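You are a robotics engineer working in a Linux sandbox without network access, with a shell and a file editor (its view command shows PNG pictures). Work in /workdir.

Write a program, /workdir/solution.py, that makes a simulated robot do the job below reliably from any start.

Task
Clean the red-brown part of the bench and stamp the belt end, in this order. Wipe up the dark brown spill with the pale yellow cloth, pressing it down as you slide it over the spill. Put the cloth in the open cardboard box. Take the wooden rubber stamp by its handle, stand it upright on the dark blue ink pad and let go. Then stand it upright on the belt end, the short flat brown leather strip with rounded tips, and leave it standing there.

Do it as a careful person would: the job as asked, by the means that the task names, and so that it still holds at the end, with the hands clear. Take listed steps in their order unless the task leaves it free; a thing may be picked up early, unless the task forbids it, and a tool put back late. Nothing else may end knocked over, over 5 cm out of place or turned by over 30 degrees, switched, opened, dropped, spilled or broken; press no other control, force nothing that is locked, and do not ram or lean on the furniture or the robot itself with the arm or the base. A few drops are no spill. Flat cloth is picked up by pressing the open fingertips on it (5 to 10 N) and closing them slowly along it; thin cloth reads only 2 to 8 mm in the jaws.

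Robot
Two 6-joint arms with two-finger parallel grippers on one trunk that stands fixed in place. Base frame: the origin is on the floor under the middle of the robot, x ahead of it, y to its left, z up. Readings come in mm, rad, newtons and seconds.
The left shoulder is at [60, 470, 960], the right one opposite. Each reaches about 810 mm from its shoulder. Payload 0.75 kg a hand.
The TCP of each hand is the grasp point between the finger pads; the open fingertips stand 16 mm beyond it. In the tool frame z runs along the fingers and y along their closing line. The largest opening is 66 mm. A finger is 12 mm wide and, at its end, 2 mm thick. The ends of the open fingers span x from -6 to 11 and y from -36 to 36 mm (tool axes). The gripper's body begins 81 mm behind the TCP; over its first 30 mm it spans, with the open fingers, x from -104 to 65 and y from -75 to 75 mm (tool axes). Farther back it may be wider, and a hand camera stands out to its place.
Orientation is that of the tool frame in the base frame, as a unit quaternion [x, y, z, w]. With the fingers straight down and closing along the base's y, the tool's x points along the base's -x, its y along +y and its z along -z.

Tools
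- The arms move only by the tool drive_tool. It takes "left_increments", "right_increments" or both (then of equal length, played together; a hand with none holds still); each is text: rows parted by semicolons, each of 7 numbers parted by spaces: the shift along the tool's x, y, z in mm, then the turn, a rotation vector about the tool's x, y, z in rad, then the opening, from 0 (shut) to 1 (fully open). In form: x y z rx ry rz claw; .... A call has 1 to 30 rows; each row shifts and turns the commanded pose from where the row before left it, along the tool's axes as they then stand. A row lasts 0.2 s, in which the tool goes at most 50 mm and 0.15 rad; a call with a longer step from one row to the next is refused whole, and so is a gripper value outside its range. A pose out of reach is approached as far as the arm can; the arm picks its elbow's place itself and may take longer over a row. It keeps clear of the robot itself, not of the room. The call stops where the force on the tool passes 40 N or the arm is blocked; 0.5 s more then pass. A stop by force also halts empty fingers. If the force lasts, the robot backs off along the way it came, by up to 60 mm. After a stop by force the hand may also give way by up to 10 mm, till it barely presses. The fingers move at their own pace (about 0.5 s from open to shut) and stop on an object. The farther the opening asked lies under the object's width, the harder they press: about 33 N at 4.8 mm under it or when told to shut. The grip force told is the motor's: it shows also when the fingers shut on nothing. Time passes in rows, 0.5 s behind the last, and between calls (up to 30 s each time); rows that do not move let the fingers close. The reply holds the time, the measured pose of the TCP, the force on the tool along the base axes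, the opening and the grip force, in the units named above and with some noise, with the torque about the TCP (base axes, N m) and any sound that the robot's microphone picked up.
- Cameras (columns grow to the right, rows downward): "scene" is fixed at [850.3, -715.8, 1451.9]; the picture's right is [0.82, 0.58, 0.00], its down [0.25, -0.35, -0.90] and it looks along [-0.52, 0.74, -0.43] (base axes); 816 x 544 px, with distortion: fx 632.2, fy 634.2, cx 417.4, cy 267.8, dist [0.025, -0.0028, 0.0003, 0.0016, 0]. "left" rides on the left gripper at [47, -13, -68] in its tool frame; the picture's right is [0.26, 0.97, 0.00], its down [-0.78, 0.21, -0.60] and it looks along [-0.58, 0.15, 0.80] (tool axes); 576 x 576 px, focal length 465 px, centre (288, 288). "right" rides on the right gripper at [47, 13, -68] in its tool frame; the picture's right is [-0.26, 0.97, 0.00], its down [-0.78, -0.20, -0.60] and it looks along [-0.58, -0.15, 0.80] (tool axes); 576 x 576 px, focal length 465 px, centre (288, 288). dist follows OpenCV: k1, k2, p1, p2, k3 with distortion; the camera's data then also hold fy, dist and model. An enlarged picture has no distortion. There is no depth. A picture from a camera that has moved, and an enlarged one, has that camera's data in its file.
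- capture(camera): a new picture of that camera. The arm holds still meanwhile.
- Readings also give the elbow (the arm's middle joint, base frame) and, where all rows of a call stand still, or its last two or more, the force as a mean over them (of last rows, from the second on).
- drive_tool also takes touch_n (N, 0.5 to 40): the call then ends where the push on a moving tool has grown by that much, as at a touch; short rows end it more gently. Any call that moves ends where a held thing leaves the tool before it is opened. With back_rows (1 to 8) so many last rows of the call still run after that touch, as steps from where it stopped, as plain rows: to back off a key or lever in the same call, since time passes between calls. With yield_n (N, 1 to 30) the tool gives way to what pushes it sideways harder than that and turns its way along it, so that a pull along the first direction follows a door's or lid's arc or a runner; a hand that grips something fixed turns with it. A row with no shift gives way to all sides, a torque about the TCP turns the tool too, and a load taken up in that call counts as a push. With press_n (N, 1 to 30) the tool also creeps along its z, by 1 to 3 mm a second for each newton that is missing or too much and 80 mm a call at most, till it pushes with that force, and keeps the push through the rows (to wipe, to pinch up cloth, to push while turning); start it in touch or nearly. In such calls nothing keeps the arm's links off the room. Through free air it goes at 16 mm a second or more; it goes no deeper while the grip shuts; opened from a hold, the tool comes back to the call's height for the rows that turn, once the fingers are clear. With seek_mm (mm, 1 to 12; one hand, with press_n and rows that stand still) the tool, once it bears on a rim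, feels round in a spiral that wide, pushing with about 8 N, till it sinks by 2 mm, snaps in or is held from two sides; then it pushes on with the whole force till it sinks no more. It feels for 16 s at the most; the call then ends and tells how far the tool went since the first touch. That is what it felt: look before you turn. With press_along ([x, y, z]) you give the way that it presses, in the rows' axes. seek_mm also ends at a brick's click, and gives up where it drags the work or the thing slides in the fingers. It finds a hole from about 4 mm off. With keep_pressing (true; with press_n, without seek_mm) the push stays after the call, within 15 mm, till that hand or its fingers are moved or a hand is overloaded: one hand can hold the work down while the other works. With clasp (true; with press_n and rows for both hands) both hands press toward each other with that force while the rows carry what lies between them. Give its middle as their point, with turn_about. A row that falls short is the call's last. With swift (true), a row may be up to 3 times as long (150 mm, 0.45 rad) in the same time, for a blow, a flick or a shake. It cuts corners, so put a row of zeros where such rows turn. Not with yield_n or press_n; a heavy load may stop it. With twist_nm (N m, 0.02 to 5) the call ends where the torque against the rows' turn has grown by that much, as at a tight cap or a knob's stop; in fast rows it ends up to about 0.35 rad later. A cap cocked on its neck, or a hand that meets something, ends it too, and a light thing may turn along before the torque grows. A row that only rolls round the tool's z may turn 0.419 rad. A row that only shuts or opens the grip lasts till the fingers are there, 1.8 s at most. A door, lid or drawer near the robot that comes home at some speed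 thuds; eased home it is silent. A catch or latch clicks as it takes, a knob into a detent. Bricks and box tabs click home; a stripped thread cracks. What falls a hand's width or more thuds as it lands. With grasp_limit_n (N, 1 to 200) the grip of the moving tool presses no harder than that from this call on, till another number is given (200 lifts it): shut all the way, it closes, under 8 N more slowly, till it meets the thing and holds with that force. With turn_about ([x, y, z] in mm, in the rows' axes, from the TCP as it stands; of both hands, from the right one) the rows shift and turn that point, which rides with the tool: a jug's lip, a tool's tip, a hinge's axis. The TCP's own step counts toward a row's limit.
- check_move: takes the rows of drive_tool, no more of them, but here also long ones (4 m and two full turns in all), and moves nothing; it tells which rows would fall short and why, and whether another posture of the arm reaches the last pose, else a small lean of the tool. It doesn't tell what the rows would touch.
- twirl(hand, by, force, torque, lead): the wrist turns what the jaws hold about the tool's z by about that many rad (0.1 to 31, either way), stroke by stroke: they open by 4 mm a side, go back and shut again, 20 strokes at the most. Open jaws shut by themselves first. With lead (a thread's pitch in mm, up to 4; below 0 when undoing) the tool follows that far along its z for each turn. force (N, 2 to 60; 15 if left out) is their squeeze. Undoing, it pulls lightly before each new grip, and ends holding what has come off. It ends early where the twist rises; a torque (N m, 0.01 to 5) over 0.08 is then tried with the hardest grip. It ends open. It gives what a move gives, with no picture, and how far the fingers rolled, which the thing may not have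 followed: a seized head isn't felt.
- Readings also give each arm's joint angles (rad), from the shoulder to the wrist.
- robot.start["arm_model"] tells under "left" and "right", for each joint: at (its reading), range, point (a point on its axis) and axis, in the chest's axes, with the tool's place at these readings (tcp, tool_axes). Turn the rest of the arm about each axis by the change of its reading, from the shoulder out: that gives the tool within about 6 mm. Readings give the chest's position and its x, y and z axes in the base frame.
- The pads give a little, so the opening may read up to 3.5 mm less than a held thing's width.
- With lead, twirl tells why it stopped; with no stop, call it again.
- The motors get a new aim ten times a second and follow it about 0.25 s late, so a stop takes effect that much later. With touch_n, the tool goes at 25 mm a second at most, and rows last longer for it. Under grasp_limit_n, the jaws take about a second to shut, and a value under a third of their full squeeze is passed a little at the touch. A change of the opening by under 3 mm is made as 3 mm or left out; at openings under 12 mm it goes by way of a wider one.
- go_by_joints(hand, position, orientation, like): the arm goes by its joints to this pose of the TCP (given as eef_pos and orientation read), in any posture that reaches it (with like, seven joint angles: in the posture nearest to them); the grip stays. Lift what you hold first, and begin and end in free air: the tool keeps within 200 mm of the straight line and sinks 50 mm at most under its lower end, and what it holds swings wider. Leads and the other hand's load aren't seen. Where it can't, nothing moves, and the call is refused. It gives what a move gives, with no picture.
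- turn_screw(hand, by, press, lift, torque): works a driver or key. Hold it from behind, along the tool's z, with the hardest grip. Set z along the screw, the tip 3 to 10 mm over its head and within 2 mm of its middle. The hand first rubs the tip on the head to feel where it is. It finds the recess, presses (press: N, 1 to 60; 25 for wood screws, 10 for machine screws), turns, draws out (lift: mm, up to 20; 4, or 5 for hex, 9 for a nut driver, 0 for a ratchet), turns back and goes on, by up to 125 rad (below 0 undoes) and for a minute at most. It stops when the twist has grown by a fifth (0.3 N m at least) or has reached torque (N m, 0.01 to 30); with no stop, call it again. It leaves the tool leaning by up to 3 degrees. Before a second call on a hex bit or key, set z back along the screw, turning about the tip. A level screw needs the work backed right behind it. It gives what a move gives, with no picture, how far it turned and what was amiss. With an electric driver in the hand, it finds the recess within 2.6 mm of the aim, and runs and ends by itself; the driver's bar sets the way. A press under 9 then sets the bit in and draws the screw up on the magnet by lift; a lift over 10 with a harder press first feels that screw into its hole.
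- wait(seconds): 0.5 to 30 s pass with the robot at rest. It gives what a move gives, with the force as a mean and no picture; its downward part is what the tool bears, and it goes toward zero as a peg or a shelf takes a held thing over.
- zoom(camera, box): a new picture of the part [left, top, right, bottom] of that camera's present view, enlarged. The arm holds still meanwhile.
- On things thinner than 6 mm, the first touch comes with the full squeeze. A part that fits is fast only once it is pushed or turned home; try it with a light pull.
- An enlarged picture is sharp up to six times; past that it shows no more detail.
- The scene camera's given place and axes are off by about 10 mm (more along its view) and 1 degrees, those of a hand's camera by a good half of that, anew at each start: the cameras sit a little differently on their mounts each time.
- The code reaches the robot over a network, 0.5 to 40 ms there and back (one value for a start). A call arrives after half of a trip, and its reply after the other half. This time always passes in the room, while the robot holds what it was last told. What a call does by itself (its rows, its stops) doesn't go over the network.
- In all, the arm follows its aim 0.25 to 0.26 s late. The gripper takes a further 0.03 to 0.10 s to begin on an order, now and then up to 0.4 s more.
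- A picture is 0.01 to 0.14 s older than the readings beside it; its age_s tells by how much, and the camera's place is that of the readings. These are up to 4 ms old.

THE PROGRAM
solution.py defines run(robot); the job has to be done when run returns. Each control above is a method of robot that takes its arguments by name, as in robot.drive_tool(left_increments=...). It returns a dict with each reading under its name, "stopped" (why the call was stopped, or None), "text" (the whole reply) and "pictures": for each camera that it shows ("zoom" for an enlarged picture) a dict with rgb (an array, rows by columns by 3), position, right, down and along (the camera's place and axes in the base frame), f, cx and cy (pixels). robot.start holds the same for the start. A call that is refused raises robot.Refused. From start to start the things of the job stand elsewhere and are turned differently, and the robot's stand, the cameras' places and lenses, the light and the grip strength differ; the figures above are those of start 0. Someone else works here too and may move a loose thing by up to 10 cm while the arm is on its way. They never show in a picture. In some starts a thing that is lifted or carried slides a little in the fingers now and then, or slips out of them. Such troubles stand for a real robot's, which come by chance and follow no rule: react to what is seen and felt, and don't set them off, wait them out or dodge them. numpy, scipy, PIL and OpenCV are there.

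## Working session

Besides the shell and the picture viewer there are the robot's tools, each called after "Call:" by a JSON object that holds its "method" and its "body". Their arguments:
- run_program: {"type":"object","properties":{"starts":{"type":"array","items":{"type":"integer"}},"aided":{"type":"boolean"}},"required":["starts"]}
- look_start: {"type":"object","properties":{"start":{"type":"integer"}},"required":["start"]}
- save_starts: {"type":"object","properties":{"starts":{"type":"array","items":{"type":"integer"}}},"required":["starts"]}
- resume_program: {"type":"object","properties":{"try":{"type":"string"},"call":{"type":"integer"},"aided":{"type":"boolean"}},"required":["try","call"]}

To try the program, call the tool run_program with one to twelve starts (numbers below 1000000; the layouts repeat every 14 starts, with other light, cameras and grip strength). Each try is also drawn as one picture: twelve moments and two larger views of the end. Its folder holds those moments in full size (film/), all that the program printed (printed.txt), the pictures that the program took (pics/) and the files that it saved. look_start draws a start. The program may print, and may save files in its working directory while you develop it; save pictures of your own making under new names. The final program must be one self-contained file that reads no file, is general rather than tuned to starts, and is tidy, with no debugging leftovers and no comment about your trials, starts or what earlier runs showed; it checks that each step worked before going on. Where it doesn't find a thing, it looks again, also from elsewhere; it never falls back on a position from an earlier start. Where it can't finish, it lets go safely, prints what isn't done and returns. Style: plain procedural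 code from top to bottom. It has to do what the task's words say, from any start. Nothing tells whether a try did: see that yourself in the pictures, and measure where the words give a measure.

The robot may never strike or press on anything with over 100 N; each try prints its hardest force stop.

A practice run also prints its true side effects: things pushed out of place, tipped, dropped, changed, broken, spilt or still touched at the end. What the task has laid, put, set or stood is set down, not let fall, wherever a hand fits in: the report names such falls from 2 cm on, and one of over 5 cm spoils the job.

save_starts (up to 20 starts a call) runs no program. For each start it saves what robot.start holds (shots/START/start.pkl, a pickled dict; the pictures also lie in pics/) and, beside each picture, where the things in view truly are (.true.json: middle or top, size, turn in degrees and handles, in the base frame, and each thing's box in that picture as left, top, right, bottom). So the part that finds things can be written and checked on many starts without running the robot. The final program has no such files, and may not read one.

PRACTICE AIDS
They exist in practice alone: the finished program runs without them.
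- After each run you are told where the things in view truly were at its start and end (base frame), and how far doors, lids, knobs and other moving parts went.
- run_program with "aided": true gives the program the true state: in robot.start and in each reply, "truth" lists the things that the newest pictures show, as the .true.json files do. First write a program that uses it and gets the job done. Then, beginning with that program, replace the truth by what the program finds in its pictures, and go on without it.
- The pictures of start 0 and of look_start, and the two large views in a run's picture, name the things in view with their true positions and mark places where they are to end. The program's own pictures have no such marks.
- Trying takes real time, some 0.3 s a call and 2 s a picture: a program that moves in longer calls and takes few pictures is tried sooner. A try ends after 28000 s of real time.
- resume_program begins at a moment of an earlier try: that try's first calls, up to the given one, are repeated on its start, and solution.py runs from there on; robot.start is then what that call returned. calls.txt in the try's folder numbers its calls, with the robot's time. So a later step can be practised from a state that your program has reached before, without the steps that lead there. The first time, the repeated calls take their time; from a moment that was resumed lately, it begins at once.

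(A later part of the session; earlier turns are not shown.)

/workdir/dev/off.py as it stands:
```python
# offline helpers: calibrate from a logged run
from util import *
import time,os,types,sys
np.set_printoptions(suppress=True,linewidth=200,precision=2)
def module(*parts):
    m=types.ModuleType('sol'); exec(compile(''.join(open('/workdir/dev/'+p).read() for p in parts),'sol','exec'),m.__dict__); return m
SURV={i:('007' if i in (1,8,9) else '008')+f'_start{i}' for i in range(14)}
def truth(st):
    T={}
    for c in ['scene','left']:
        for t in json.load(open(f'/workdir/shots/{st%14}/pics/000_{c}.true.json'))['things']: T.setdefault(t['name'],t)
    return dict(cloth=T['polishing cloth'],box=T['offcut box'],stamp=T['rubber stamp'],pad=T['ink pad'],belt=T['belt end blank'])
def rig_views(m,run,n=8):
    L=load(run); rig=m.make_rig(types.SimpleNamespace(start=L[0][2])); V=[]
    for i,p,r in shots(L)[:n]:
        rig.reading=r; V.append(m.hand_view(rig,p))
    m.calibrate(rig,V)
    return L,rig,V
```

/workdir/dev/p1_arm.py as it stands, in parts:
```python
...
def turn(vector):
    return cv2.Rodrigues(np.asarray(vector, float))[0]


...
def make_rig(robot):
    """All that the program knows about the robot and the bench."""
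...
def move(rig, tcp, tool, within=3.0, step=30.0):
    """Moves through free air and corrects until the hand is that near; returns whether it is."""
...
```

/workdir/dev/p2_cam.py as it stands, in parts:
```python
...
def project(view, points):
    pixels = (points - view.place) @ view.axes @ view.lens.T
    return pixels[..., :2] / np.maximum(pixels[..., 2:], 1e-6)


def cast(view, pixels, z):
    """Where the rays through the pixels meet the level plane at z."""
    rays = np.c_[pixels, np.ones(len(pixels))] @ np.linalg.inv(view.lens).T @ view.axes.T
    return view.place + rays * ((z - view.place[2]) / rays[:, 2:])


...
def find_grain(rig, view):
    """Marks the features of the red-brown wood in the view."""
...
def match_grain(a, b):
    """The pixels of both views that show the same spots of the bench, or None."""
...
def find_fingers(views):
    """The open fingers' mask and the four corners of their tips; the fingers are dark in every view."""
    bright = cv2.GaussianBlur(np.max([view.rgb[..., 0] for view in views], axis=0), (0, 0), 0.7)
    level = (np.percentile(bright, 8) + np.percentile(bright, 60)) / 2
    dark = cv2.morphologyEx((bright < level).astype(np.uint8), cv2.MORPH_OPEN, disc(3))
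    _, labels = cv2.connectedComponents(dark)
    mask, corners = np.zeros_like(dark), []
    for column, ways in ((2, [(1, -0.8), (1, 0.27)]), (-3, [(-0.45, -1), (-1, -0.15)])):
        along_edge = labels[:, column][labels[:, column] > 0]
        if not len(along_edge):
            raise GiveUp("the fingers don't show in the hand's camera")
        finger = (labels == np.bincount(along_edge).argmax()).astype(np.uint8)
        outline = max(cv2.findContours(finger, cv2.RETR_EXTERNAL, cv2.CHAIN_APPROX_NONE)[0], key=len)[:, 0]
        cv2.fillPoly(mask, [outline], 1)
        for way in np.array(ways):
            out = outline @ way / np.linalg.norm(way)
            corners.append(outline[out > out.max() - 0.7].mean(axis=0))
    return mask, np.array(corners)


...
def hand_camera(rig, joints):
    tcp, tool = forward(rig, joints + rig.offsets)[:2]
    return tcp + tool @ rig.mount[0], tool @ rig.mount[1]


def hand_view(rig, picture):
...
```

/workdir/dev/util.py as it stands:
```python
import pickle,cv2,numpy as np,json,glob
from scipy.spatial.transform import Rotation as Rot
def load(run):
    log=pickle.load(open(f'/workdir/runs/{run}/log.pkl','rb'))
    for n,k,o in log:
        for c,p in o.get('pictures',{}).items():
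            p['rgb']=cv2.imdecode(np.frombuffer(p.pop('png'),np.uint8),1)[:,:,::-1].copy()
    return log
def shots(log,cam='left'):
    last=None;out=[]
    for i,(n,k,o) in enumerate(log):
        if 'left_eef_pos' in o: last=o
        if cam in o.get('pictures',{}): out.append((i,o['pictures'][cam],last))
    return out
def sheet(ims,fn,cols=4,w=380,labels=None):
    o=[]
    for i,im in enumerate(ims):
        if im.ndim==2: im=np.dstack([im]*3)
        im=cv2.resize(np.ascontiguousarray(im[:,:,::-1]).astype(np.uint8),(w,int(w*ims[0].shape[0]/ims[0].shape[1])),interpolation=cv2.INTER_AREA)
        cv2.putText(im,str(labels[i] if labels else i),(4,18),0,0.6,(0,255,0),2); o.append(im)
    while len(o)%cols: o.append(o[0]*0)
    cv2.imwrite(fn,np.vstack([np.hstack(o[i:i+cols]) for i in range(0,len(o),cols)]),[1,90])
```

Call:
{"method": "run_program", "body": {"starts": [16,17,18,19,20,21,22,23,24,25,27,28], "aided": true}}

```text
start 16: the program ran to its end; ended at 50 s after 48 calls; force stops 0; side effects: none; picture: runs/010_start16/film.png
truly, at the start (base frame, mm): polishing cloth middle [701.0, 259.0, 886.0], its own corners [[600.0, 256.0, 886.0], [702.0, 163.0, 886.0], [798.0, 261.0, 888.0], [697.0, 354.0, 886.0]], 100% lying open; offcut box middle [489.0, -6.0, 920.0], turned -103.0 degrees; rubber stamp middle [503.0, 394.0, 924.0], turned -25.0 degrees; ink pad middle [373.0, 225.0, 892.0], turned -72.0 degrees; belt end blank middle [325.0, 113.0, 887.0], turned -45.0 degrees
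truly, at the end (base frame, mm): polishing cloth middle [701.0, 259.0, 886.0], its own corners [[600.0, 256.0, 886.0], [702.0, 163.0, 886.0], [798.0, 261.0, 888.0], [697.0, 354.0, 886.0]], 100% lying open; offcut box middle [489.0, -6.0, 920.0], turned -103.0 degrees; rubber stamp middle [503.0, 394.0, 924.0], turned -25.0 degrees; ink pad middle [373.0, 225.0, 892.0], turned -72.0 degrees; belt end blank middle [325.0, 113.0, 887.0], turned -45.0 degrees; small leather offcut middle [448.0, -44.0, 890.0], turned -101.0 degrees; small leather offcut middle [529.0, 30.0, 890.0], turned -86.0 degrees; small leather offcut middle [509.0, -58.0, 890.0], turned -107.0 degrees
truly, parts that move: rotary tool switch slides from 0 (shut) to 7 (open) mm: 0 at the start, 0 to 0 on the way, 0 at the end; sanding drum turns from 0 (shut) to 360 (open) degrees: 0 at the start, 0 to 0 on the way, 0 at the end
cal 3.827393061 884.7494537301267 [-0.   -0.1   0.3  -1.93  1.03  0.91] [-2.62 -0.77  4.49] [ 0.47 -1.2  -1.54  0.03  1.86  0.23  2.2   0.39] 0.19183710085505368
polishing cloth True [[-1.0, 1.2, -8.7], [-0.5, -0.3, -0.3]] None
offcut box True [[-1.3, -1.2, 2.3], [0.4, 0.1, 0.4]] None
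rubber stamp True [[-0.6, 2.9, 4.5], [-1.1, 0.2, -1.4]] None
rubber stamp True [[-3.0, -0.2, 0.6], [1.9, 0.8, -0.6], [-0.7, -0.9, -0.3]] None
ink pad True [[3.5, 0.1, 2.6], [-2.0, -1.9, -0.2], [-0.0, 1.4, 0.4]] None
belt end blank True [[-0.4, -1.1, -2.2], [0.5, -0.6, -0.0]] None

start 17: the program ran to its end; ended at 52 s after 49 calls; force stops 0; side effects: none; picture: runs/010_start17/film.png
truly, at the start (base frame, mm): polishing cloth middle [701.0, 259.0, 886.0], its own corners [[600.0, 256.0, 886.0], [702.0, 163.0, 886.0], [798.0, 261.0, 888.0], [697.0, 354.0, 886.0]], 100% lying open; offcut box middle [549.0, -21.0, 920.0], turned 38.0 degrees; rubber stamp middle [576.0, 297.0, 924.0], turned 156.0 degrees; ink pad middle [445.0, 124.0, 892.0], turned -56.0 degrees; belt end blank middle [325.0, 113.0, 887.0], turned -45.0 degrees; small leather offcut middle [495.0, -23.0, 890.0], turned 54.0 degrees; small leather offcut middle [566.0, 31.0, 890.0], turned 33.0 degrees; small leather offcut middle [533.0, -73.0, 890.0], turned 36.0 degrees
truly, at the end (base frame, mm): polishing cloth middle [701.0, 259.0, 886.0], its own corners [[600.0, 256.0, 886.0], [702.0, 163.0, 886.0], [798.0, 261.0, 888.0], [697.0, 354.0, 886.0]], 100% lying open; offcut box middle [549.0, -21.0, 920.0], turned 38.0 degrees; rubber stamp middle [576.0, 297.0, 924.0], turned 156.0 degrees; ink pad middle [445.0, 124.0, 892.0], turned -56.0 degrees; belt end blank middle [325.0, 113.0, 887.0], turned -45.0 degrees; small leather offcut middle [495.0, -23.0, 890.0], turned 54.0 degrees; small leather offcut middle [566.0, 31.0, 890.0], turned 33.0 degrees; small leather offcut middle [533.0, -73.0, 890.0], turned 36.0 degrees
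truly, parts that move: rotary tool switch slides from 0 (shut) to 7 (open) mm: 0 at the start, 0 to 0 on the way, 0 at the end; sanding drum turns from 0 (shut) to 360 (open) degrees: 0 at the start, 0 to 0 on the way, 0 at the end
cal 4.716921587 885.6729233733 [ 0.    0.11 -0.17 -1.8  -0.38  0.33] [ 5.03 -8.1  -9.5 ] [-0.08  0.95 -1.32  1.23  2.14  2.43  1.93  2.59] 0.2307033951739896
polishing cloth True [[-2.9, 0.8, -8.5], [1.5, -0.5, -0.1]] None
offcut box True [[2.1, 1.1, 0.3], [-0.4, -1.1, 0.4]] None
rubber stamp True [[0.5, 2.3, 3.8], [0.1, -1.1, 0.7]] None
rubber stamp True [[-0.3, 0.5, -2.3], [2.6, 0.7, 1.5], [-2.2, 0.5, -2.2], [0.6, -0.2, 0.3]] None
ink pad True [[0.2, 1.0, 1.8], [-1.1, 0.2, 1.0]] None
belt end blank True [[0.2, -1.7, -2.2], [-1.6, -1.0, 0.8], [-0.6, 1.2, 0.7]] None

start 18: the program ran to its end; ended at 48 s after 47 calls; force stops 0; side effects: none; picture: runs/010_start18/film.png
truly, at the start (base frame, mm): polishing cloth middle [701.0, 259.0, 886.0], its own corners [[600.0, 256.0, 886.0], [702.0, 163.0, 886.0], [798.0, 261.0, 888.0], [697.0, 354.0, 886.0]], 100% lying open; offcut box middle [515.0, -28.0, 920.0], turned 33.0 degrees; rubber stamp middle [549.0, 356.0, 924.0], turned -73.0 degrees; ink pad middle [432.0, 125.0, 892.0], turned -35.0 degrees; belt end blank middle [325.0, 113.0, 887.0], turned -45.0 degrees
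truly, at the end (base frame, mm): polishing cloth middle [701.0, 259.0, 886.0], its own corners [[600.0, 256.0, 886.0], [702.0, 163.0, 886.0], [798.0, 261.0, 888.0], [697.0, 354.0, 886.0]], 100% lying open; offcut box middle [515.0, -28.0, 920.0], turned 33.0 degrees; rubber stamp middle [549.0, 356.0, 924.0], turned -73.0 degrees; ink pad middle [432.0, 125.0, 892.0], turned -35.0 degrees; belt end blank middle [325.0, 113.0, 887.0], turned -45.0 degrees; small leather offcut middle [495.0, -77.0, 890.0], turned 31.0 degrees; small leather offcut middle [571.0, -29.0, 890.0], turned 34.0 degrees
truly, parts that move: sanding drum turns from 0 (shut) to 360 (open) degrees: 0 at the start, 0 to 0 on the way, 0 at the end; rotary tool switch slides from 0 (shut) to 7 (open) mm: 0 at the start, 0 to 0 on the way, 0 at the end
cal 4.244625361 886.5104355293781 [ 0.    0.23 -0.86  0.38 -1.78 -0.11] [-5.63 -3.87 -1.79] [ 1.32  0.37 -1.97  1.49  1.31 11.21  0.08 10.75] 0.17865338557835742
polishing cloth True [[-2.1, 0.9, -7.3], [3.0, -1.3, 1.7], [-1.4, -0.3, 1.8], [0.9, -0.8, -3.4], [-1.1, 1.3, 4.4], [-0.3, 0.7, 0.8]] None
offcut box True [[0.0, -3.0, -2.4], [-0.4, -0.6, 1.3]] None
rubber stamp True [[1.0, 1.6, 1.0], [-0.5, -0.3, -0.7]] None
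rubber stamp True [[0.2, 0.4, 1.7]] None
ink pad True [[-0.6, 1.2, 0.6]] None
belt end blank True [[0.4, 0.9, 1.1]] None

start 19: the program ran to its end; ended at 55 s after 53 calls; force stops 0; side effects: none; picture: runs/010_start19/film.png
truly, at the start (base frame, mm): polishing cloth middle [701.0, 259.0, 886.0], its own corners [[600.0, 256.0, 886.0], [702.0, 163.0, 886.0], [798.0, 261.0, 888.0], [697.0, 354.0, 886.0]], 100% lying open; offcut box middle [559.0, -85.0, 920.0], turned 132.0 degrees; rubber stamp middle [539.0, 410.0, 924.0], turned 146.0 degrees; ink pad middle [448.0, 107.0, 892.0], turned 138.0 degrees; belt end blank middle [325.0, 113.0, 887.0], turned -45.0 degrees
truly, at the end (base frame, mm): polishing cloth middle [701.0, 259.0, 886.0], its own corners [[600.0, 256.0, 886.0], [702.0, 163.0, 886.0], [798.0, 261.0, 888.0], [697.0, 354.0, 886.0]], 100% lying open; offcut box middle [559.0, -85.0, 920.0], turned 132.0 degrees; rubber stamp middle [539.0, 410.0, 924.0], turned 146.0 degrees; ink pad middle [448.0, 107.0, 892.0], turned 138.0 degrees; belt end blank middle [325.0, 113.0, 887.0], turned -45.0 degrees; small leather offcut middle [505.0, -72.0, 890.0], turned 128.0 degrees; small leather offcut middle [551.0, -30.0, 890.0], turned 133.0 degrees; small leather offcut middle [565.0, -138.0, 890.0], turned 149.0 degrees; small leather offcut middle [611.0, -97.0, 890.0], turned 131.0 degrees
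truly, parts that move: rotary tool switch slides from 0 (shut) to 7 (open) mm: 0 at the start, 0 to 0 on the way, 0 at the end; sanding drum turns from 0 (shut) to 360 (open) degrees: 0 at the start, 0 to 0 on the way, 0 at the end
cal 3.8236466559999998 882.4001519636982 [-0.    0.23  0.01 -1.87  1.98 -3.25] [-1.25 -0.01  8.53] [ 2.16  0.22 -0.66  1.26  1.62 11.93  0.35 10.69] 0.2239725938103447
polishing cloth False [[0.4, -0.2, -5.8], [0.2, 0.8, -3.3], [-0.6, 0.1, 5.9], [-0.5, -1.0, -1.6], [0.7, 0.9, 2.7], [0.5, 0.4, -6.9]] None
offcut box True [[1.3, 1.3, -0.2]] None
rubber stamp True [[-2.5, -0.6, 2.0], [-0.2, 0.4, -0.1]] None
rubber stamp True [[-0.9, -1.0, -1.8], [2.9, 0.5, 1.9], [-0.9, -0.2, -4.6], [-1.2, 0.9, 0.1]] None
ink pad True [[-3.0, -1.1, 2.2], [1.5, 1.9, -0.5], [-0.1, -0.6, -3.3], [0.1, 0.2, 0.5]] None
belt end blank True [[1.5, 0.1, 1.8], [-1.6, 0.7, 0.3]] None

start 20: the program ran to its end; ended at 49 s after 47 calls; force stops 0; side effects: none; picture: runs/010_start20/film.png
truly, at the start (base frame, mm): polishing cloth middle [701.0, 259.0, 886.0], its own corners [[600.0, 256.0, 886.0], [702.0, 163.0, 886.0], [798.0, 261.0, 888.0], [697.0, 354.0, 886.0]], 100% lying open; offcut box middle [512.0, -76.0, 920.0], turned -51.0 degrees; rubber stamp middle [515.0, 364.0, 924.0], turned -60.0 degrees; ink pad middle [413.0, 264.0, 892.0], turned 123.0 degrees; belt end blank middle [325.0, 113.0, 887.0], turned -45.0 degrees
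truly, at the end (base frame, mm): polishing cloth middle [701.0, 259.0, 886.0], its own corners [[600.0, 256.0, 886.0], [702.0, 163.0, 886.0], [798.0, 261.0, 888.0], [697.0, 354.0, 886.0]], 100% lying open; offcut box middle [512.0, -76.0, 920.0], turned -51.0 degrees; rubber stamp middle [515.0, 364.0, 924.0], turned -60.0 degrees; ink pad middle [413.0, 264.0, 892.0], turned 123.0 degrees; belt end blank middle [325.0, 113.0, 887.0], turned -45.0 degrees; small leather offcut middle [565.0, -92.0, 890.0], turned -55.0 degrees; small leather offcut middle [517.0, -132.0, 890.0], turned -50.0 degrees
truly, parts that move: rotary tool switch slides from 0 (shut) to 7 (open) mm: 0 at the start, 0 to 0 on the way, 0 at the end; sanding drum turns from 0 (shut) to 360 (open) degrees: 0 at the start, 0 to 0 on the way, 0 at the end
cal 3.171094086 884.8875676088883 [ 0.   -0.03  0.15  0.7   0.48 -0.91] [ 2.7   4.24 -5.93] [ 2.07  0.23 -0.2   1.72  3.99  5.3   2.14  6.27] 0.21601320433415336
polishing cloth True [[-0.4, -0.7, -5.2], [0.7, 0.8, 4.8], [-0.4, -0.0, -7.0], [-0.4, 0.8, 1.5]] None
offcut box True [[0.2, -0.3, -2.2], [-1.0, -1.2, 2.2], [0.6, 1.1, 0.9]] None
rubber stamp True [[0.4, -0.7, 2.7], [-1.2, 1.3, 0.3]] None
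rubber stamp True [[-0.6, -0.2, -1.5]] None
ink pad True [[1.0, 0.3, 1.8], [-1.2, 0.4, -0.1]] None
belt end blank True [[0.0, 1.0, -0.2]] None

start 21: the program ran to its end; ended at 47 s after 44 calls; force stops 0; side effects: none; picture: runs/010_start21/film.png
truly, at the start (base frame, mm): polishing cloth middle [701.0, 259.0, 886.0], its own corners [[600.0, 256.0, 886.0], [702.0, 163.0, 886.0], [798.0, 261.0, 888.0], [697.0, 354.0, 886.0]], 100% lying open; offcut box middle [510.0, -6.0, 920.0], turned -109.0 degrees; rubber stamp middle [564.0, 316.0, 924.0], turned -73.0 degrees; ink pad middle [394.0, 258.0, 892.0], turned -69.0 degrees; belt end blank middle [325.0, 113.0, 887.0], turned -45.0 degrees
truly, at the end (base frame, mm): polishing cloth middle [701.0, 259.0, 886.0], its own corners [[600.0, 256.0, 886.0], [702.0, 163.0, 886.0], [798.0, 261.0, 888.0], [697.0, 354.0, 886.0]], 100% lying open; offcut box middle [510.0, -6.0, 920.0], turned -109.0 degrees; rubber stamp middle [564.0, 316.0, 924.0], turned -73.0 degrees; ink pad middle [394.0, 258.0, 892.0], turned -69.0 degrees; belt end blank middle [325.0, 113.0, 887.0], turned -45.0 degrees
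truly, parts that move: sanding drum turns from 0 (shut) to 360 (open) degrees: 0 at the start, 0 to 0 on the way, 0 at the end; rotary tool switch slides from 0 (shut) to 7 (open) mm: 0 at the start, 0 to 0 on the way, 0 at the end
cal 5.297412671 884.3193544211011 [-0.    0.13  0.09 -2.55  0.85  0.14] [-2.7  -2.83  5.57] [1.64 1.23 0.41 0.6  1.93 2.01 2.07 1.01] 0.25768626749407986
polishing cloth True [[-1.0, 1.1, -4.4], [-0.1, 0.5, -0.5]] None
offcut box True [[-1.5, -1.2, 1.4], [0.6, -0.2, -0.5]] None
rubber stamp True [[1.7, 0.8, 1.1], [0.4, -0.1, -0.4]] None
rubber stamp True [[-1.0, 0.6, -0.6]] None
ink pad True [[-0.6, -1.5, 1.1]] None
belt end blank True [[0.5, 3.5, 1.8], [-0.6, -1.7, 0.1]] None

start 22: the program ran to its end; ended at 53 s after 53 calls; force stops 0; side effects: none; picture: runs/010_start22/film.png
truly, at the start (base frame, mm): polishing cloth middle [701.0, 259.0, 886.0], its own corners [[600.0, 256.0, 886.0], [702.0, 163.0, 886.0], [798.0, 261.0, 888.0], [697.0, 354.0, 886.0]], 100% lying open; offcut box middle [535.0, -30.0, 920.0], turned -48.0 degrees; rubber stamp middle [511.0, 346.0, 924.0], turned 128.0 degrees; ink pad middle [371.0, 205.0, 892.0], turned -115.0 degrees; belt end blank middle [325.0, 113.0, 887.0], turned -45.0 degrees; small leather offcut middle [529.0, 23.0, 890.0], turned -31.0 degrees
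truly, at the end (base frame, mm): polishing cloth middle [701.0, 259.0, 886.0], its own corners [[600.0, 256.0, 886.0], [702.0, 163.0, 886.0], [798.0, 261.0, 888.0], [697.0, 354.0, 886.0]], 100% lying open; offcut box middle [535.0, -30.0, 920.0], turned -48.0 degrees; rubber stamp middle [511.0, 346.0, 924.0], turned 128.0 degrees; ink pad middle [371.0, 205.0, 892.0], turned -115.0 degrees; belt end blank middle [325.0, 113.0, 887.0], turned -45.0 degrees; small leather offcut middle [529.0, 23.0, 890.0], turned -31.0 degrees; small leather offcut middle [543.0, -85.0, 890.0], turned -47.0 degrees; small leather offcut middle [589.0, -44.0, 890.0], turned -52.0 degrees
truly, parts that move: sanding drum turns from 0 (shut) to 360 (open) degrees: 0 at the start, 0 to 0 on the way, 0 at the end; rotary tool switch slides from 0 (shut) to 7 (open) mm: 0 at the start, 0 to 0 on the way, 0 at the end
cal 5.156164591 884.7702150373453 [ 0.   -0.01  0.12  0.98  0.14 -0.33] [-1.53  4.   15.12] [-0.01  2.7  -0.95  1.94 -1.1   1.19 -0.86  0.19] 0.19747175142357778
polishing cloth True [[0.5, 1.4, -7.2], [0.9, 0.3, 3.0], [-0.7, -0.9, -1.7], [-0.5, 1.5, 0.6]] None
offcut box False [[-0.1, -3.0, -2.8], [-0.8, 3.0, 3.3], [-0.0, -2.9, -2.9], [0.5, 2.3, 2.8], [0.6, -0.8, -2.9], [0.4, -1.4, -1.6]] None
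rubber stamp True [[-0.3, 2.7, 7.1], [-0.7, 0.6, 0.1]] None
rubber stamp True [[1.9, -2.5, -2.7], [-1.4, 0.2, 0.5]] None
ink pad True [[2.2, 1.3, 0.2], [-2.6, -0.5, -0.0], [1.1, 0.1, 0.9]] None
belt end blank True [[-1.8, 2.1, -1.8], [0.8, -0.5, 0.3]] None

start 23: the program ran to its end; ended at 49 s after 46 calls; force stops 0; side effects: none; picture: runs/010_start23/film.png
truly, at the start (base frame, mm): polishing cloth middle [701.0, 259.0, 886.0], its own corners [[600.0, 256.0, 886.0], [702.0, 163.0, 886.0], [798.0, 261.0, 888.0], [697.0, 354.0, 886.0]], 100% lying open; offcut box middle [523.0, -23.0, 920.0], turned -125.0 degrees; rubber stamp middle [506.0, 342.0, 924.0], turned -166.0 degrees; ink pad middle [409.0, 283.0, 892.0], turned 142.0 degrees; belt end blank middle [325.0, 113.0, 887.0], turned -45.0 degrees; small leather offcut middle [523.0, 31.0, 890.0], turned -127.0 degrees; small leather offcut middle [471.0, -43.0, 890.0], turned -124.0 degrees
truly, at the end (base frame, mm): polishing cloth middle [701.0, 259.0, 886.0], its own corners [[600.0, 256.0, 886.0], [702.0, 163.0, 886.0], [798.0, 261.0, 888.0], [697.0, 354.0, 886.0]], 100% lying open; offcut box middle [523.0, -23.0, 920.0], turned -125.0 degrees; rubber stamp middle [506.0, 342.0, 924.0], turned -166.0 degrees; ink pad middle [409.0, 283.0, 892.0], turned 142.0 degrees; belt end blank middle [325.0, 113.0, 887.0], turned -45.0 degrees; small leather offcut middle [523.0, 31.0, 890.0], turned -127.0 degrees; small leather offcut middle [471.0, -43.0, 890.0], turned -124.0 degrees
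truly, parts that move: sanding drum turns from 0 (shut) to 360 (open) degrees: 0 at the start, 0 to 0 on the way, 0 at the end; rotary tool switch slides from 0 (shut) to 7 (open) mm: 0 at the start, 0 to 0 on the way, 0 at the end
cal 4.198311207 886.2813944787722 [-0.   -0.25  0.26 -1.72 -1.53 -0.61] [-6.87  1.06  1.13] [ 1.49  0.83  0.75 -0.15  1.24  2.57  1.76  3.1 ] 0.20235941051188885
polishing cloth True [[-1.2, -1.6, -4.4], [-0.9, 0.4, -2.0], [-0.7, 0.6, -1.6]] None
offcut box True [[1.3, 0.7, 1.8], [-0.1, -0.5, -1.4]] None
rubber stamp True [[2.1, 2.0, 0.3], [-0.7, 0.6, 1.4]] None
rubber stamp True [[-1.6, -2.3, 1.1], [1.5, 0.7, 0.2]] None
ink pad True [[-0.5, -1.5, 2.6], [-0.8, 0.5, 0.4]] None
belt end blank True [[-0.5, -0.2, -1.7]] None

start 24: the program ran to its end; ended at 51 s after 49 calls; force stops 0; side effects: none; picture: runs/010_start24/film.png
truly, at the start (base frame, mm): polishing cloth middle [701.0, 259.0, 886.0], its own corners [[600.0, 256.0, 886.0], [702.0, 163.0, 886.0], [798.0, 261.0, 888.0], [697.0, 354.0, 886.0]], 100% lying open; offcut box middle [484.0, -34.0, 920.0], turned 40.0 degrees; rubber stamp middle [605.0, 343.0, 924.0], turned -66.0 degrees; ink pad middle [417.0, 266.0, 892.0], turned 86.0 degrees; belt end blank middle [325.0, 113.0, 887.0], turned -45.0 degrees
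truly, at the end (base frame, mm): polishing cloth middle [701.0, 259.0, 886.0], its own corners [[600.0, 256.0, 886.0], [702.0, 163.0, 886.0], [798.0, 261.0, 888.0], [697.0, 354.0, 886.0]], 100% lying open; offcut box middle [484.0, -34.0, 920.0], turned 40.0 degrees; rubber stamp middle [605.0, 343.0, 924.0], turned -66.0 degrees; ink pad middle [417.0, 266.0, 892.0], turned 86.0 degrees; belt end blank middle [325.0, 113.0, 887.0], turned -45.0 degrees; small leather offcut middle [430.0, -38.0, 890.0], turned 57.0 degrees; small leather offcut middle [470.0, -86.0, 890.0], turned 38.0 degrees
truly, parts that move: rotary tool switch slides from 0 (shut) to 7 (open) mm: 0 at the start, 0 to 0 on the way, 0 at the end; sanding drum turns from 0 (shut) to 360 (open) degrees: 0 at the start, 0 to 0 on the way, 0 at the end
cal 4.353585476999999 886.0879495501835 [-0.   -0.06 -0.41  4.36 -1.73  2.25] [-6.69 -6.23  6.13] [-2.14  2.22 -2.68  2.12 -0.16  2.13  0.24  1.9 ] 0.25372161659919357
polishing cloth True [[-1.5, -0.0, -6.9], [-0.8, -0.1, 5.7], [0.6, -0.7, -3.0], [-1.3, -1.0, 0.7]] None
offcut box True [[0.5, -2.4, -5.4], [0.0, 0.3, 2.7], [2.0, 1.2, -2.8], [0.1, -0.6, 1.8]] None
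rubber stamp True [[-0.5, 2.6, -1.7], [0.7, -0.6, -0.2]] None
rubber stamp True [[-0.4, 0.1, -1.2]] None
ink pad True [[-2.6, -2.0, 4.6], [-0.0, 1.4, 0.4]] None
belt end blank True [[-1.2, -0.9, -2.4], [0.3, 0.7, -0.0]] None

start 25: the program ran to its end; ended at 49 s after 47 calls; force stops 0; side effects: none; picture: runs/010_start25/film.png
truly, at the start (base frame, mm): polishing cloth middle [701.0, 259.0, 886.0], its own corners [[600.0, 256.0, 886.0], [702.0, 163.0, 886.0], [798.0, 261.0, 888.0], [697.0, 354.0, 886.0]], 100% lying open; offcut box middle [555.0, -33.0, 920.0], turned -146.0 degrees; rubber stamp middle [538.0, 332.0, 924.0], turned 43.0 degrees; ink pad middle [422.0, 286.0, 892.0], turned 89.0 degrees; belt end blank middle [325.0, 113.0, 887.0], turned -45.0 degrees; small leather offcut middle [500.0, -33.0, 890.0], turned -145.0 degrees; small leather offcut middle [574.0, 17.0, 890.0], turned -148.0 degrees
truly, at the end (base frame, mm): polishing cloth middle [701.0, 259.0, 886.0], its own corners [[600.0, 256.0, 886.0], [702.0, 163.0, 886.0], [798.0, 261.0, 888.0], [697.0, 354.0, 886.0]], 100% lying open; offcut box middle [555.0, -33.0, 920.0], turned -146.0 degrees; rubber stamp middle [538.0, 332.0, 924.0], turned 43.0 degrees; ink pad middle [422.0, 286.0, 892.0], turned 89.0 degrees; belt end blank middle [325.0, 113.0, 887.0], turned -45.0 degrees; small leather offcut middle [500.0, -33.0, 890.0], turned -145.0 degrees; small leather offcut middle [574.0, 17.0, 890.0], turned -148.0 degrees
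truly, parts that move: sanding drum turns from 0 (shut) to 360 (open) degrees: 0 at the start, 0 to 0 on the way, 0 at the end; rotary tool switch slides from 0 (shut) to 7 (open) mm: 0 at the start, 0 to 0 on the way, 0 at the end
cal 4.720584479 884.0412541095743 [ 0.   -0.05 -0.05  0.46 -0.72 -0.57] [-14.87   0.32  23.06] [   5.47    1.91    1.79   -1.03    1.27   15.81   78.14 -218.15] 0.21888215337983752
polishing cloth True [[-0.4, 0.1, -7.7], [0.5, 0.1, 1.8]] None
offcut box True [[-0.1, 0.5, -3.8], [-1.8, -0.7, 0.1]] None
rubber stamp True [[2.0, -0.5, 1.6], [-0.2, 1.8, 0.9], [0.7, -1.3, -2.3], [-1.0, 0.2, -0.0]] None
rubber stamp True [[-0.5, -0.3, -1.4]] None
ink pad True [[2.0, 0.0, 3.3], [-2.5, -0.9, -1.8], [-0.2, 0.9, 1.6]] None
belt end blank True [[-1.3, -0.1, 0.8]] None

start 27: the program ran to its end; ended at 48 s after 45 calls; force stops 0; side effects: none; picture: runs/010_start27/film.png
truly, at the start (base frame, mm): polishing cloth middle [736.0, 224.0, 886.0], its own corners [[636.0, 221.0, 886.0], [737.0, 128.0, 886.0], [833.0, 226.0, 888.0], [732.0, 319.0, 886.0]], 100% lying open; offcut box middle [558.0, -35.0, 920.0], turned -39.0 degrees; rubber stamp middle [504.0, 251.0, 924.0], turned -132.0 degrees; ink pad middle [448.0, 120.0, 892.0], turned 117.0 degrees; belt end blank middle [361.0, 78.0, 887.0], turned -45.0 degrees; small leather offcut middle [504.0, -31.0, 890.0], turned -41.0 degrees
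truly, at the end (base frame, mm): polishing cloth middle [736.0, 224.0, 886.0], its own corners [[636.0, 221.0, 886.0], [737.0, 128.0, 886.0], [833.0, 226.0, 888.0], [732.0, 319.0, 886.0]], 100% lying open; offcut box middle [558.0, -35.0, 920.0], turned -39.0 degrees; rubber stamp middle [504.0, 251.0, 924.0], turned -132.0 degrees; ink pad middle [448.0, 120.0, 892.0], turned 117.0 degrees; belt end blank middle [361.0, 78.0, 887.0], turned -45.0 degrees; small leather offcut middle [504.0, -31.0, 890.0], turned -41.0 degrees; small leather offcut middle [574.0, -88.0, 890.0], turned -38.0 degrees; small leather offcut middle [613.0, -39.0, 890.0], turned -43.0 degrees
truly, parts that move: rotary tool switch slides from 0 (shut) to 7 (open) mm: 0 at the start, 0 to 0 on the way, 0 at the end; sanding drum turns from 0 (shut) to 360 (open) degrees: 0 at the start, 0 to 0 on the way, 0 at the end
cal 5.219615005 884.9034057326676 [-0.   -0.04  0.11  0.69 -2.43 -2.18] [ 1.12 -6.11  5.81] [-2.48 -0.32 -3.32  0.31  2.69  0.13  2.75  0.26] 0.19474360570090707
polishing cloth True [[-2.5, -4.2, -7.2], [0.6, 0.3, -0.8]] None
offcut box True [[-0.1, 2.8, 0.3], [-1.6, -1.0, -0.4]] None
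rubber stamp True [[-0.4, -0.4, 2.6], [-0.8, -0.0, 2.8], [0.3, 0.9, -0.8]] None
rubber stamp True [[-0.5, -0.2, -1.2]] None
ink pad True [[-0.9, -0.1, -1.1]] None
belt end blank True [[2.0, 1.2, -0.2], [-1.2, 0.0, 0.3]] None

start 28: the program ran to its end; ended at 49 s after 47 calls; force stops 0; side effects: none; picture: runs/010_start28/film.png
truly, at the start (base frame, mm): polishing cloth middle [736.0, 224.0, 886.0], its own corners [[636.0, 221.0, 886.0], [737.0, 128.0, 886.0], [833.0, 226.0, 888.0], [732.0, 319.0, 886.0]], 100% lying open; offcut box middle [536.0, -48.0, 920.0], turned 6.0 degrees; rubber stamp middle [542.0, 310.0, 924.0], turned 172.0 degrees; ink pad middle [452.0, 128.0, 892.0], turned 24.0 degrees; belt end blank middle [361.0, 78.0, 887.0], turned -45.0 degrees
truly, at the end (base frame, mm): polishing cloth middle [736.0, 224.0, 886.0], its own corners [[636.0, 221.0, 886.0], [737.0, 128.0, 886.0], [833.0, 226.0, 888.0], [732.0, 319.0, 886.0]], 100% lying open; offcut box middle [536.0, -48.0, 920.0], turned 6.0 degrees; rubber stamp middle [542.0, 310.0, 924.0], turned 172.0 degrees; ink pad middle [452.0, 128.0, 892.0], turned 24.0 degrees; belt end blank middle [361.0, 78.0, 887.0], turned -45.0 degrees; small leather offcut middle [495.0, -83.0, 890.0], turned 4.0 degrees; small leather offcut middle [585.0, -74.0, 890.0], turned 7.0 degrees
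truly, parts that move: rotary tool switch slides from 0 (shut) to 7 (open) mm: 0 at the start, 0 to 0 on the way, 0 at the end; sanding drum turns from 0 (shut) to 360 (open) degrees: 0 at the start, 0 to 0 on the way, 0 at the end
cal 4.2329560840000005 887.6390314843914 [-0.   -0.09 -0.1   0.03  1.84 -2.01] [ 9.98 -6.72 -4.4 ] [ 0.28 -6.46 -0.79 -6.56  2.06 -1.29  1.15 -1.19] 0.2595032473755907
polishing cloth True [[0.3, 0.6, -5.3], [0.9, 0.6, 0.6]] None
offcut box True [[-0.5, -0.5, 1.8]] None
rubber stamp True [[-0.1, -0.3, 4.1], [0.0, 0.6, 0.5]] None
rubber stamp True [[-1.4, -0.8, -2.7], [0.8, 0.1, 1.9], [0.3, 0.2, -5.5], [-0.3, -0.6, 0.3]] None
ink pad True [[2.1, -0.1, 1.2], [-1.0, -0.2, 0.4]] None
belt end blank True [[0.3, 1.8, -2.4], [-0.9, -1.1, 1.2]] None
```

```bash
cd /workdir/dev; cat >> off.py <<'E'
S2={s:('009' if s in (15,26) else '010')+f'_start{s}' for s in range(15,29)}
E
cat > v2.py <<'E'
from off import *
m=module('p1_arm.py','p2_cam.py'); ims=[];lab=[]
for s,r in S2.items():
    L=load(r); V=[types.SimpleNamespace(rgb=p['rgb']) for i,p,_ in shots(L)[:8]]
    mask,c=m.find_fingers(V)
    b=np.max([v.rgb for v in V],axis=0).copy()
    p=shots(L)[0][1]; print(s,p['f'],p['cx'],p['cy'],c.ravel(),[r['left_width'] for _,_,r in shots(L)[:3]])
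    for q in c: cv2.circle(b,tuple(q.round().astype(int)),3,(0,0,255),1)
    ims.append(b[110:400]);lab.append(s)
sheet(ims,'a.jpg',3,576,lab)
E
python v2.py
```

```text
15 464.6 288.0 288.0 [ 81.   136.5   82.   189.   449.   230.33 427.17 270.33] [65.9, 65.9, 65.9]
16 464.6 288.0 288.0 [126.67 160.   126.   207.   471.   241.33 448.33 279.67] [65.9, 65.9, 65.9]
17 464.6 288.0 288.0 [173.25 177.5  169.14 216.86 459.   247.33 440.33 279.67] [65.9, 65.9, 65.9]
18 464.6 288.0 288.0 [146.25 135.5  143.29 181.71 470.   220.33 448.33 257.67] [66.1, 66.1, 66.1]
19 464.6 288.0 288.0 [105.67 164.   104.29 211.71 457.   252.33 434.33 290.67] [66.1, 66.1, 66.1]
20 464.6 288.0 288.0 [111.67 155.   111.75 196.75 421.   228.33 404.67 262.33] [65.9, 65.9, 65.9]
21 464.6 288.0 288.0 [138.25 159.5  135.33 208.17 482.   246.33 458.25 285.25] [66.0, 66.0, 66.0]
22 464.6 288.0 288.0 [ 75.67 178.    77.   230.   460.   269.33 436.   310.  ] [66.0, 66.0, 66.0]
23 464.6 288.0 288.0 [125.67 129.   123.75 179.75 470.   213.33 447.33 252.67] [66.1, 66.1, 66.1]
24 464.6 288.0 288.0 [157.25 146.5  152.29 196.71 505.   238.33 479.2  277.8 ] [66.1, 66.1, 66.1]
25 464.6 288.0 288.0 [ 68.67 122.    70.   191.   518.   235.33 408.   516.5 ] [66.1, 66.1, 66.1]
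26 464.6 288.0 288.0 [153.67 181.   150.75 219.75 444.   249.33 425.2  282.8 ] [66.0, 66.0, 66.0]
27 464.6 288.0 288.0 [148.67 191.   144.75 235.75 478.   272.33 455.25 308.25] [66.0, 66.0, 66.0]
28 464.6 288.0 288.0 [157.67 209.   154.14 247.86 449.   273.33 431.2  304.8 ] [65.9, 65.9, 65.9]
```

View /workdir/dev/a.jpg

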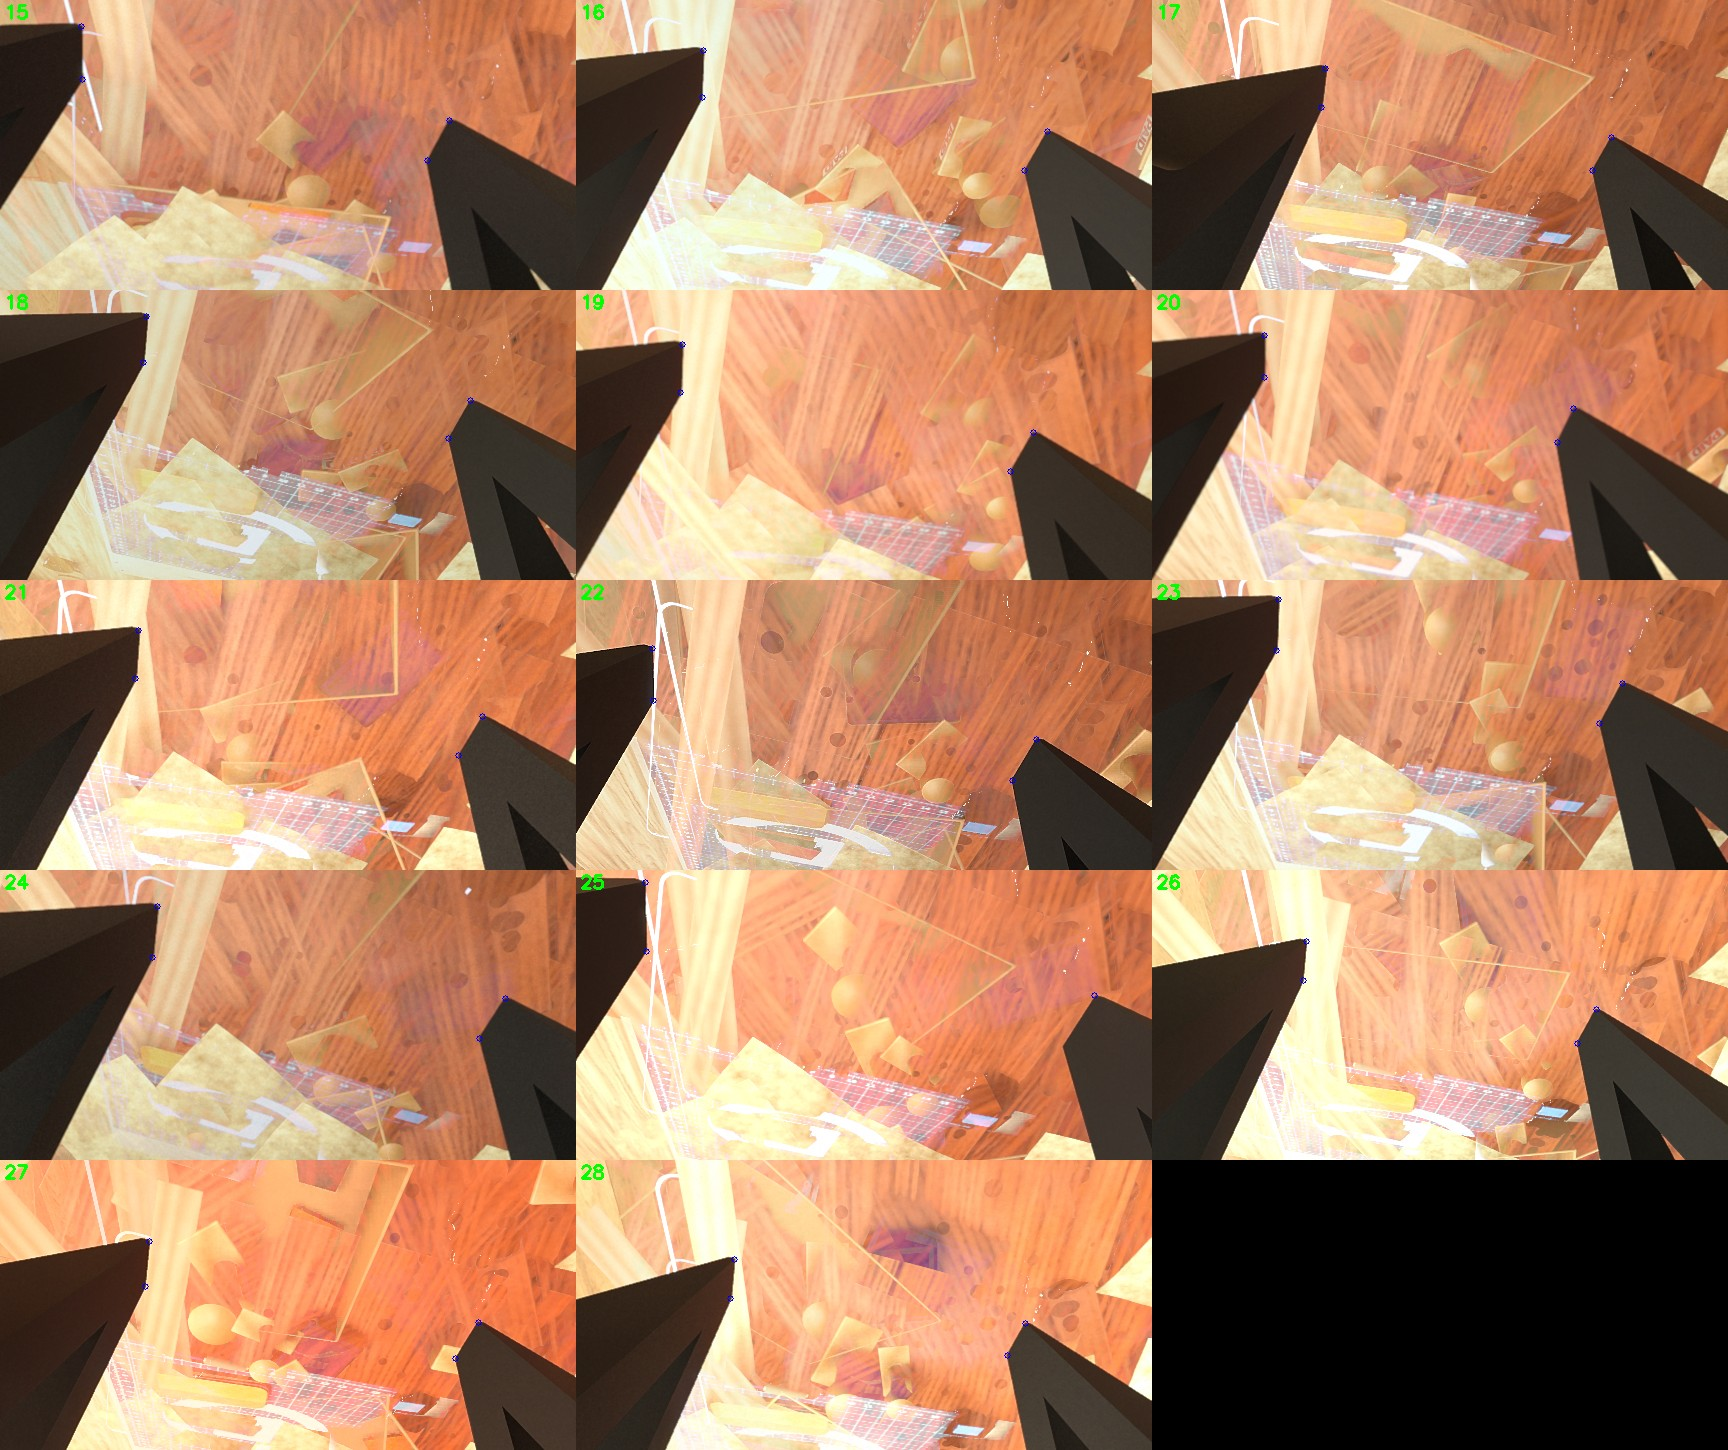

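```bash
cd /workdir/dev; python - <<'E'
s=open('p2_cam.py').read()
s=s.replace("""            corners.append(outline[out > out.max() - 0.7].mean(axis=0))
""","""            corners.append(outline[out > out.max() - 0.7].mean(axis=0))
            outline = outline[np.linalg.norm(outline - corners[-1], axis=1) < 90]
""")
open('p2_cam.py','w').write(s)
E
cat > tipfit3.py <<'E'
from off import *
from scipy.optimize import least_squares
m=module('p1_arm.py','p2_cam.py'); D={}
spread = np.r_[np.radians([0.01, 0.7, 0.7, 2, 2, 3]), 8, 8, 8, np.radians([0.7, 0.7, 0.7]), 30]
for s,r in S2.items():
    L=load(r); rig=m.make_rig(types.SimpleNamespace(start=L[0][2])); V=[]
    for i,p,rd in shots(L):
        rig.reading=rd; V.append(m.hand_view(rig,p))
    for v in V: m.find_grain(rig,v)
    M=[(a,b,m.match_grain(a,b)) for i,a in enumerate(V) for b in V[:i]]; M=[(a,b,*p) for a,b,p in M if p]
    mask,c=m.find_fingers(V[:8]); (mp,ma),bench=rig.mount,rig.bench
    def mis(e,MM):
        ch=e*spread; rig.offsets,rig.bench=ch[:6],bench+ch[12]; rig.mount=(mp+ch[6:9],m.turn(ch[9:12])@ma)
        for v in V: v.place,v.axes=m.hand_camera(rig,v.joints)
        return np.r_[e,np.vstack([m.project(b,m.cast(a,ia,rig.bench))-ib for a,b,ia,ib in MM]).ravel()/1.0]
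    f=least_squares(mis,np.zeros(13),args=(M,),loss='soft_l1',max_nfev=25)
    M8=[x for x in M if any(x[0] is v for v in V[:8])]
    f8=least_squares(mis,f.x,args=(M8,),loss='soft_l1',max_nfev=25)
    H=f.jac.T@f.jac; sd=np.sqrt(np.diag(np.linalg.inv(H)))*spread
    sc=np.r_[[57.3]*6,1,1,1,[57.3]*3,1]
    print(s,len(M),len(M8),(f.x*spread*sc)[1:],'\n      8:',(f8.x*spread*sc)[1:],'\n     sd:',(sd*sc)[1:],flush=True)
    D[s]=(f.x,H,c,mp,ma,V[0].lens,f8.x,f8.jac.T@f8.jac)
pickle.dump(D,open('tips3.pkl','wb'))
E
time python tipfit3.py
```

```text
15 60 26 [ 0.14 -0.48 -1.11  1.88 -3.39 -5.3   6.25  7.58  0.35 -0.05  0.1   1.61] 
      8: [-0.03 -0.45 -1.19  1.88 -3.39 -5.39  6.5   6.4   0.4  -0.03  0.1   3.67] 
     sd: [0.02 0.02 0.01 0.02 0.7  0.1  0.52 0.16 0.01 0.02 0.7  0.23]
16 57 23 [ 0.01  0.19 -1.92  1.14  0.5  -2.45 -1.2   4.5   0.11 -0.18 -0.02 -0.17] 
      8: [-0.1   0.32 -1.92  1.01  0.55 -2.7  -1.13  4.79  0.12 -0.11 -0.02 -0.63] 
     sd: [0.02 0.02 0.01 0.02 0.68 0.18 0.54 0.17 0.01 0.01 0.68 0.24]
17 65 26 [ 0.08  0.02 -1.79 -0.54  0.86  5.44 -7.63 -8.62 -0.02  0.23 -0.02 -1.04] 
      8: [ 0.1  -0.16 -1.78 -0.39  0.85  5.37 -7.74 -9.01 -0.04  0.23 -0.02  0.26] 
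     sd: [0.02 0.02 0.01 0.02 0.68 0.25 0.64 0.13 0.01 0.01 0.68 0.21]
18 61 25 [ 0.26 -0.64  0.37 -1.95  2.23 -4.73 -2.22 -1.83  0.44  0.27 -0.08  0.17] 
      8: [ 0.24 -0.85  0.4  -1.78  2.23 -4.86 -2.23 -1.32  0.43  0.29 -0.08  1.01] 
     sd: [0.02 0.03 0.01 0.03 0.7  0.19 0.52 0.15 0.01 0.01 0.7  0.23]
19 56 26 [ 0.25 -0.32 -1.85  2.22 -0.47 -0.67  1.91  8.22  0.34 -0.2   0.01 -0.45] 
      8: [ 0.23  0.01 -1.85  1.98 -0.46 -0.56  2.09  8.94  0.37 -0.22  0.01 -2.9 ] 
     sd: [0.02 0.03 0.01 0.03 0.68 0.14 0.56 0.14 0.01 0.02 0.68 0.25]
20 67 27 [ 0.07 -0.17  0.77  0.7  -0.48  2.81  4.24 -5.42  0.09 -0.18 -0.    0.24] 
      8: [-0.03  0.16  0.72  0.49 -0.5   2.93  4.41 -5.46  0.14 -0.21 -0.   -0.39] 
     sd: [0.02 0.02 0.01 0.02 0.68 0.12 0.6  0.14 0.01 0.01 0.68 0.21]
21 62 25 [ 0.01  0.14 -2.53  0.79  0.62 -2.53 -2.87  6.18  0.3  -0.25 -0.01 -0.58] 
      8: [ 0.13  0.14 -2.52  0.82  0.63 -2.36 -2.75  6.65  0.31 -0.29 -0.01 -1.86] 
     sd: [0.02 0.02 0.01 0.02 0.68 0.2  0.54 0.17 0.01 0.01 0.68 0.23]
22 64 27 [-0.11  0.28  0.95 -0.07 -0.09 -1.64  4.42 15.5  -0.03 -0.38 -0.02 -1.31] 
      8: [-0.02  0.12  0.99  0.15 -0.13 -1.34  4.17 15.58 -0.06 -0.47 -0.01 -0.5 ] 
     sd: [0.02 0.02 0.01 0.02 0.68 0.11 0.55 0.14 0.01 0.01 0.68 0.2 ]
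23 68 27 [-0.24  0.35 -1.69 -1.63 -0.92 -6.75  0.31  1.6   0.22 -0.16  0.06  0.28] 
      8: [-0.35  0.35 -1.72 -1.59 -0.92 -6.9   0.59  1.34  0.27 -0.13  0.05  1.4 ] 
     sd: [0.02 0.02 0.01 0.02 0.69 0.16 0.49 0.17 0.01 0.01 0.69 0.23]
24 57 23 [-0.07 -0.13  4.36 -1.86  2.76 -5.45 -6.49  7.55  0.13 -0.35 -0.07 -0.87] 
      8: [-0.08 -0.39  4.4  -1.67  2.82 -5.88 -6.14  7.55  0.17 -0.26 -0.07  0.39] 
     sd: [0.02 0.02 0.01 0.03 0.7  0.24 0.52 0.12 0.01 0.02 0.7  0.25]
25 66 25 [  0.04  -0.26   0.45  -0.53   1.56 -14.14   1.2   22.44  -0.3    0.38  -0.07   0.58] 
      8: [ -0.05  -0.03   0.46  -0.73   1.58 -14.44   1.43  23.04  -0.26   0.46  -0.07  -0.95] 
     sd: [0.02 0.02 0.01 0.02 0.69 0.14 0.41 0.11 0.01 0.01 0.69 0.2 ]
26 66 27 [ 0.27 -0.67  0.86 -1.04 -1.22  7.21 -5.   -7.25 -0.58 -0.4   0.08  0.73] 
      8: [ 0.15 -0.67  0.84 -1.04 -1.23  6.64 -5.03 -7.4  -0.58 -0.3   0.08  1.3 ] 
     sd: [0.02 0.03 0.01 0.02 0.69 0.22 0.66 0.11 0.01 0.01 0.69 0.21]
27 75 27 [-0.04  0.28  0.66 -2.59 -1.4   1.58 -5.28  5.56  0.01  0.62  0.09 -0.75] 
      8: [-0.04  0.14  0.69 -2.45 -1.4   1.39 -5.48  6.06 -0.01  0.64  0.1  -0.47] 
     sd: [0.02 0.03 0.01 0.02 0.69 0.22 0.59 0.11 0.01 0.01 0.69 0.18]
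28 66 27 [-0.08  0.08  0.04  1.67 -1.38 10.13 -6.03 -4.22 -0.31  0.07  0.09  1.05] 
      8: [-0.09 -0.1   0.03  1.83 -1.37 10.05 -6.06 -4.72 -0.32  0.07  0.09  2.79] 
     sd: [0.02 0.03 0.01 0.02 0.69 0.24 0.7  0.11 0.01 0.01 0.69 0.21]
real	1m19.732s
user	1m40.039s
sys	0m5.839s
```

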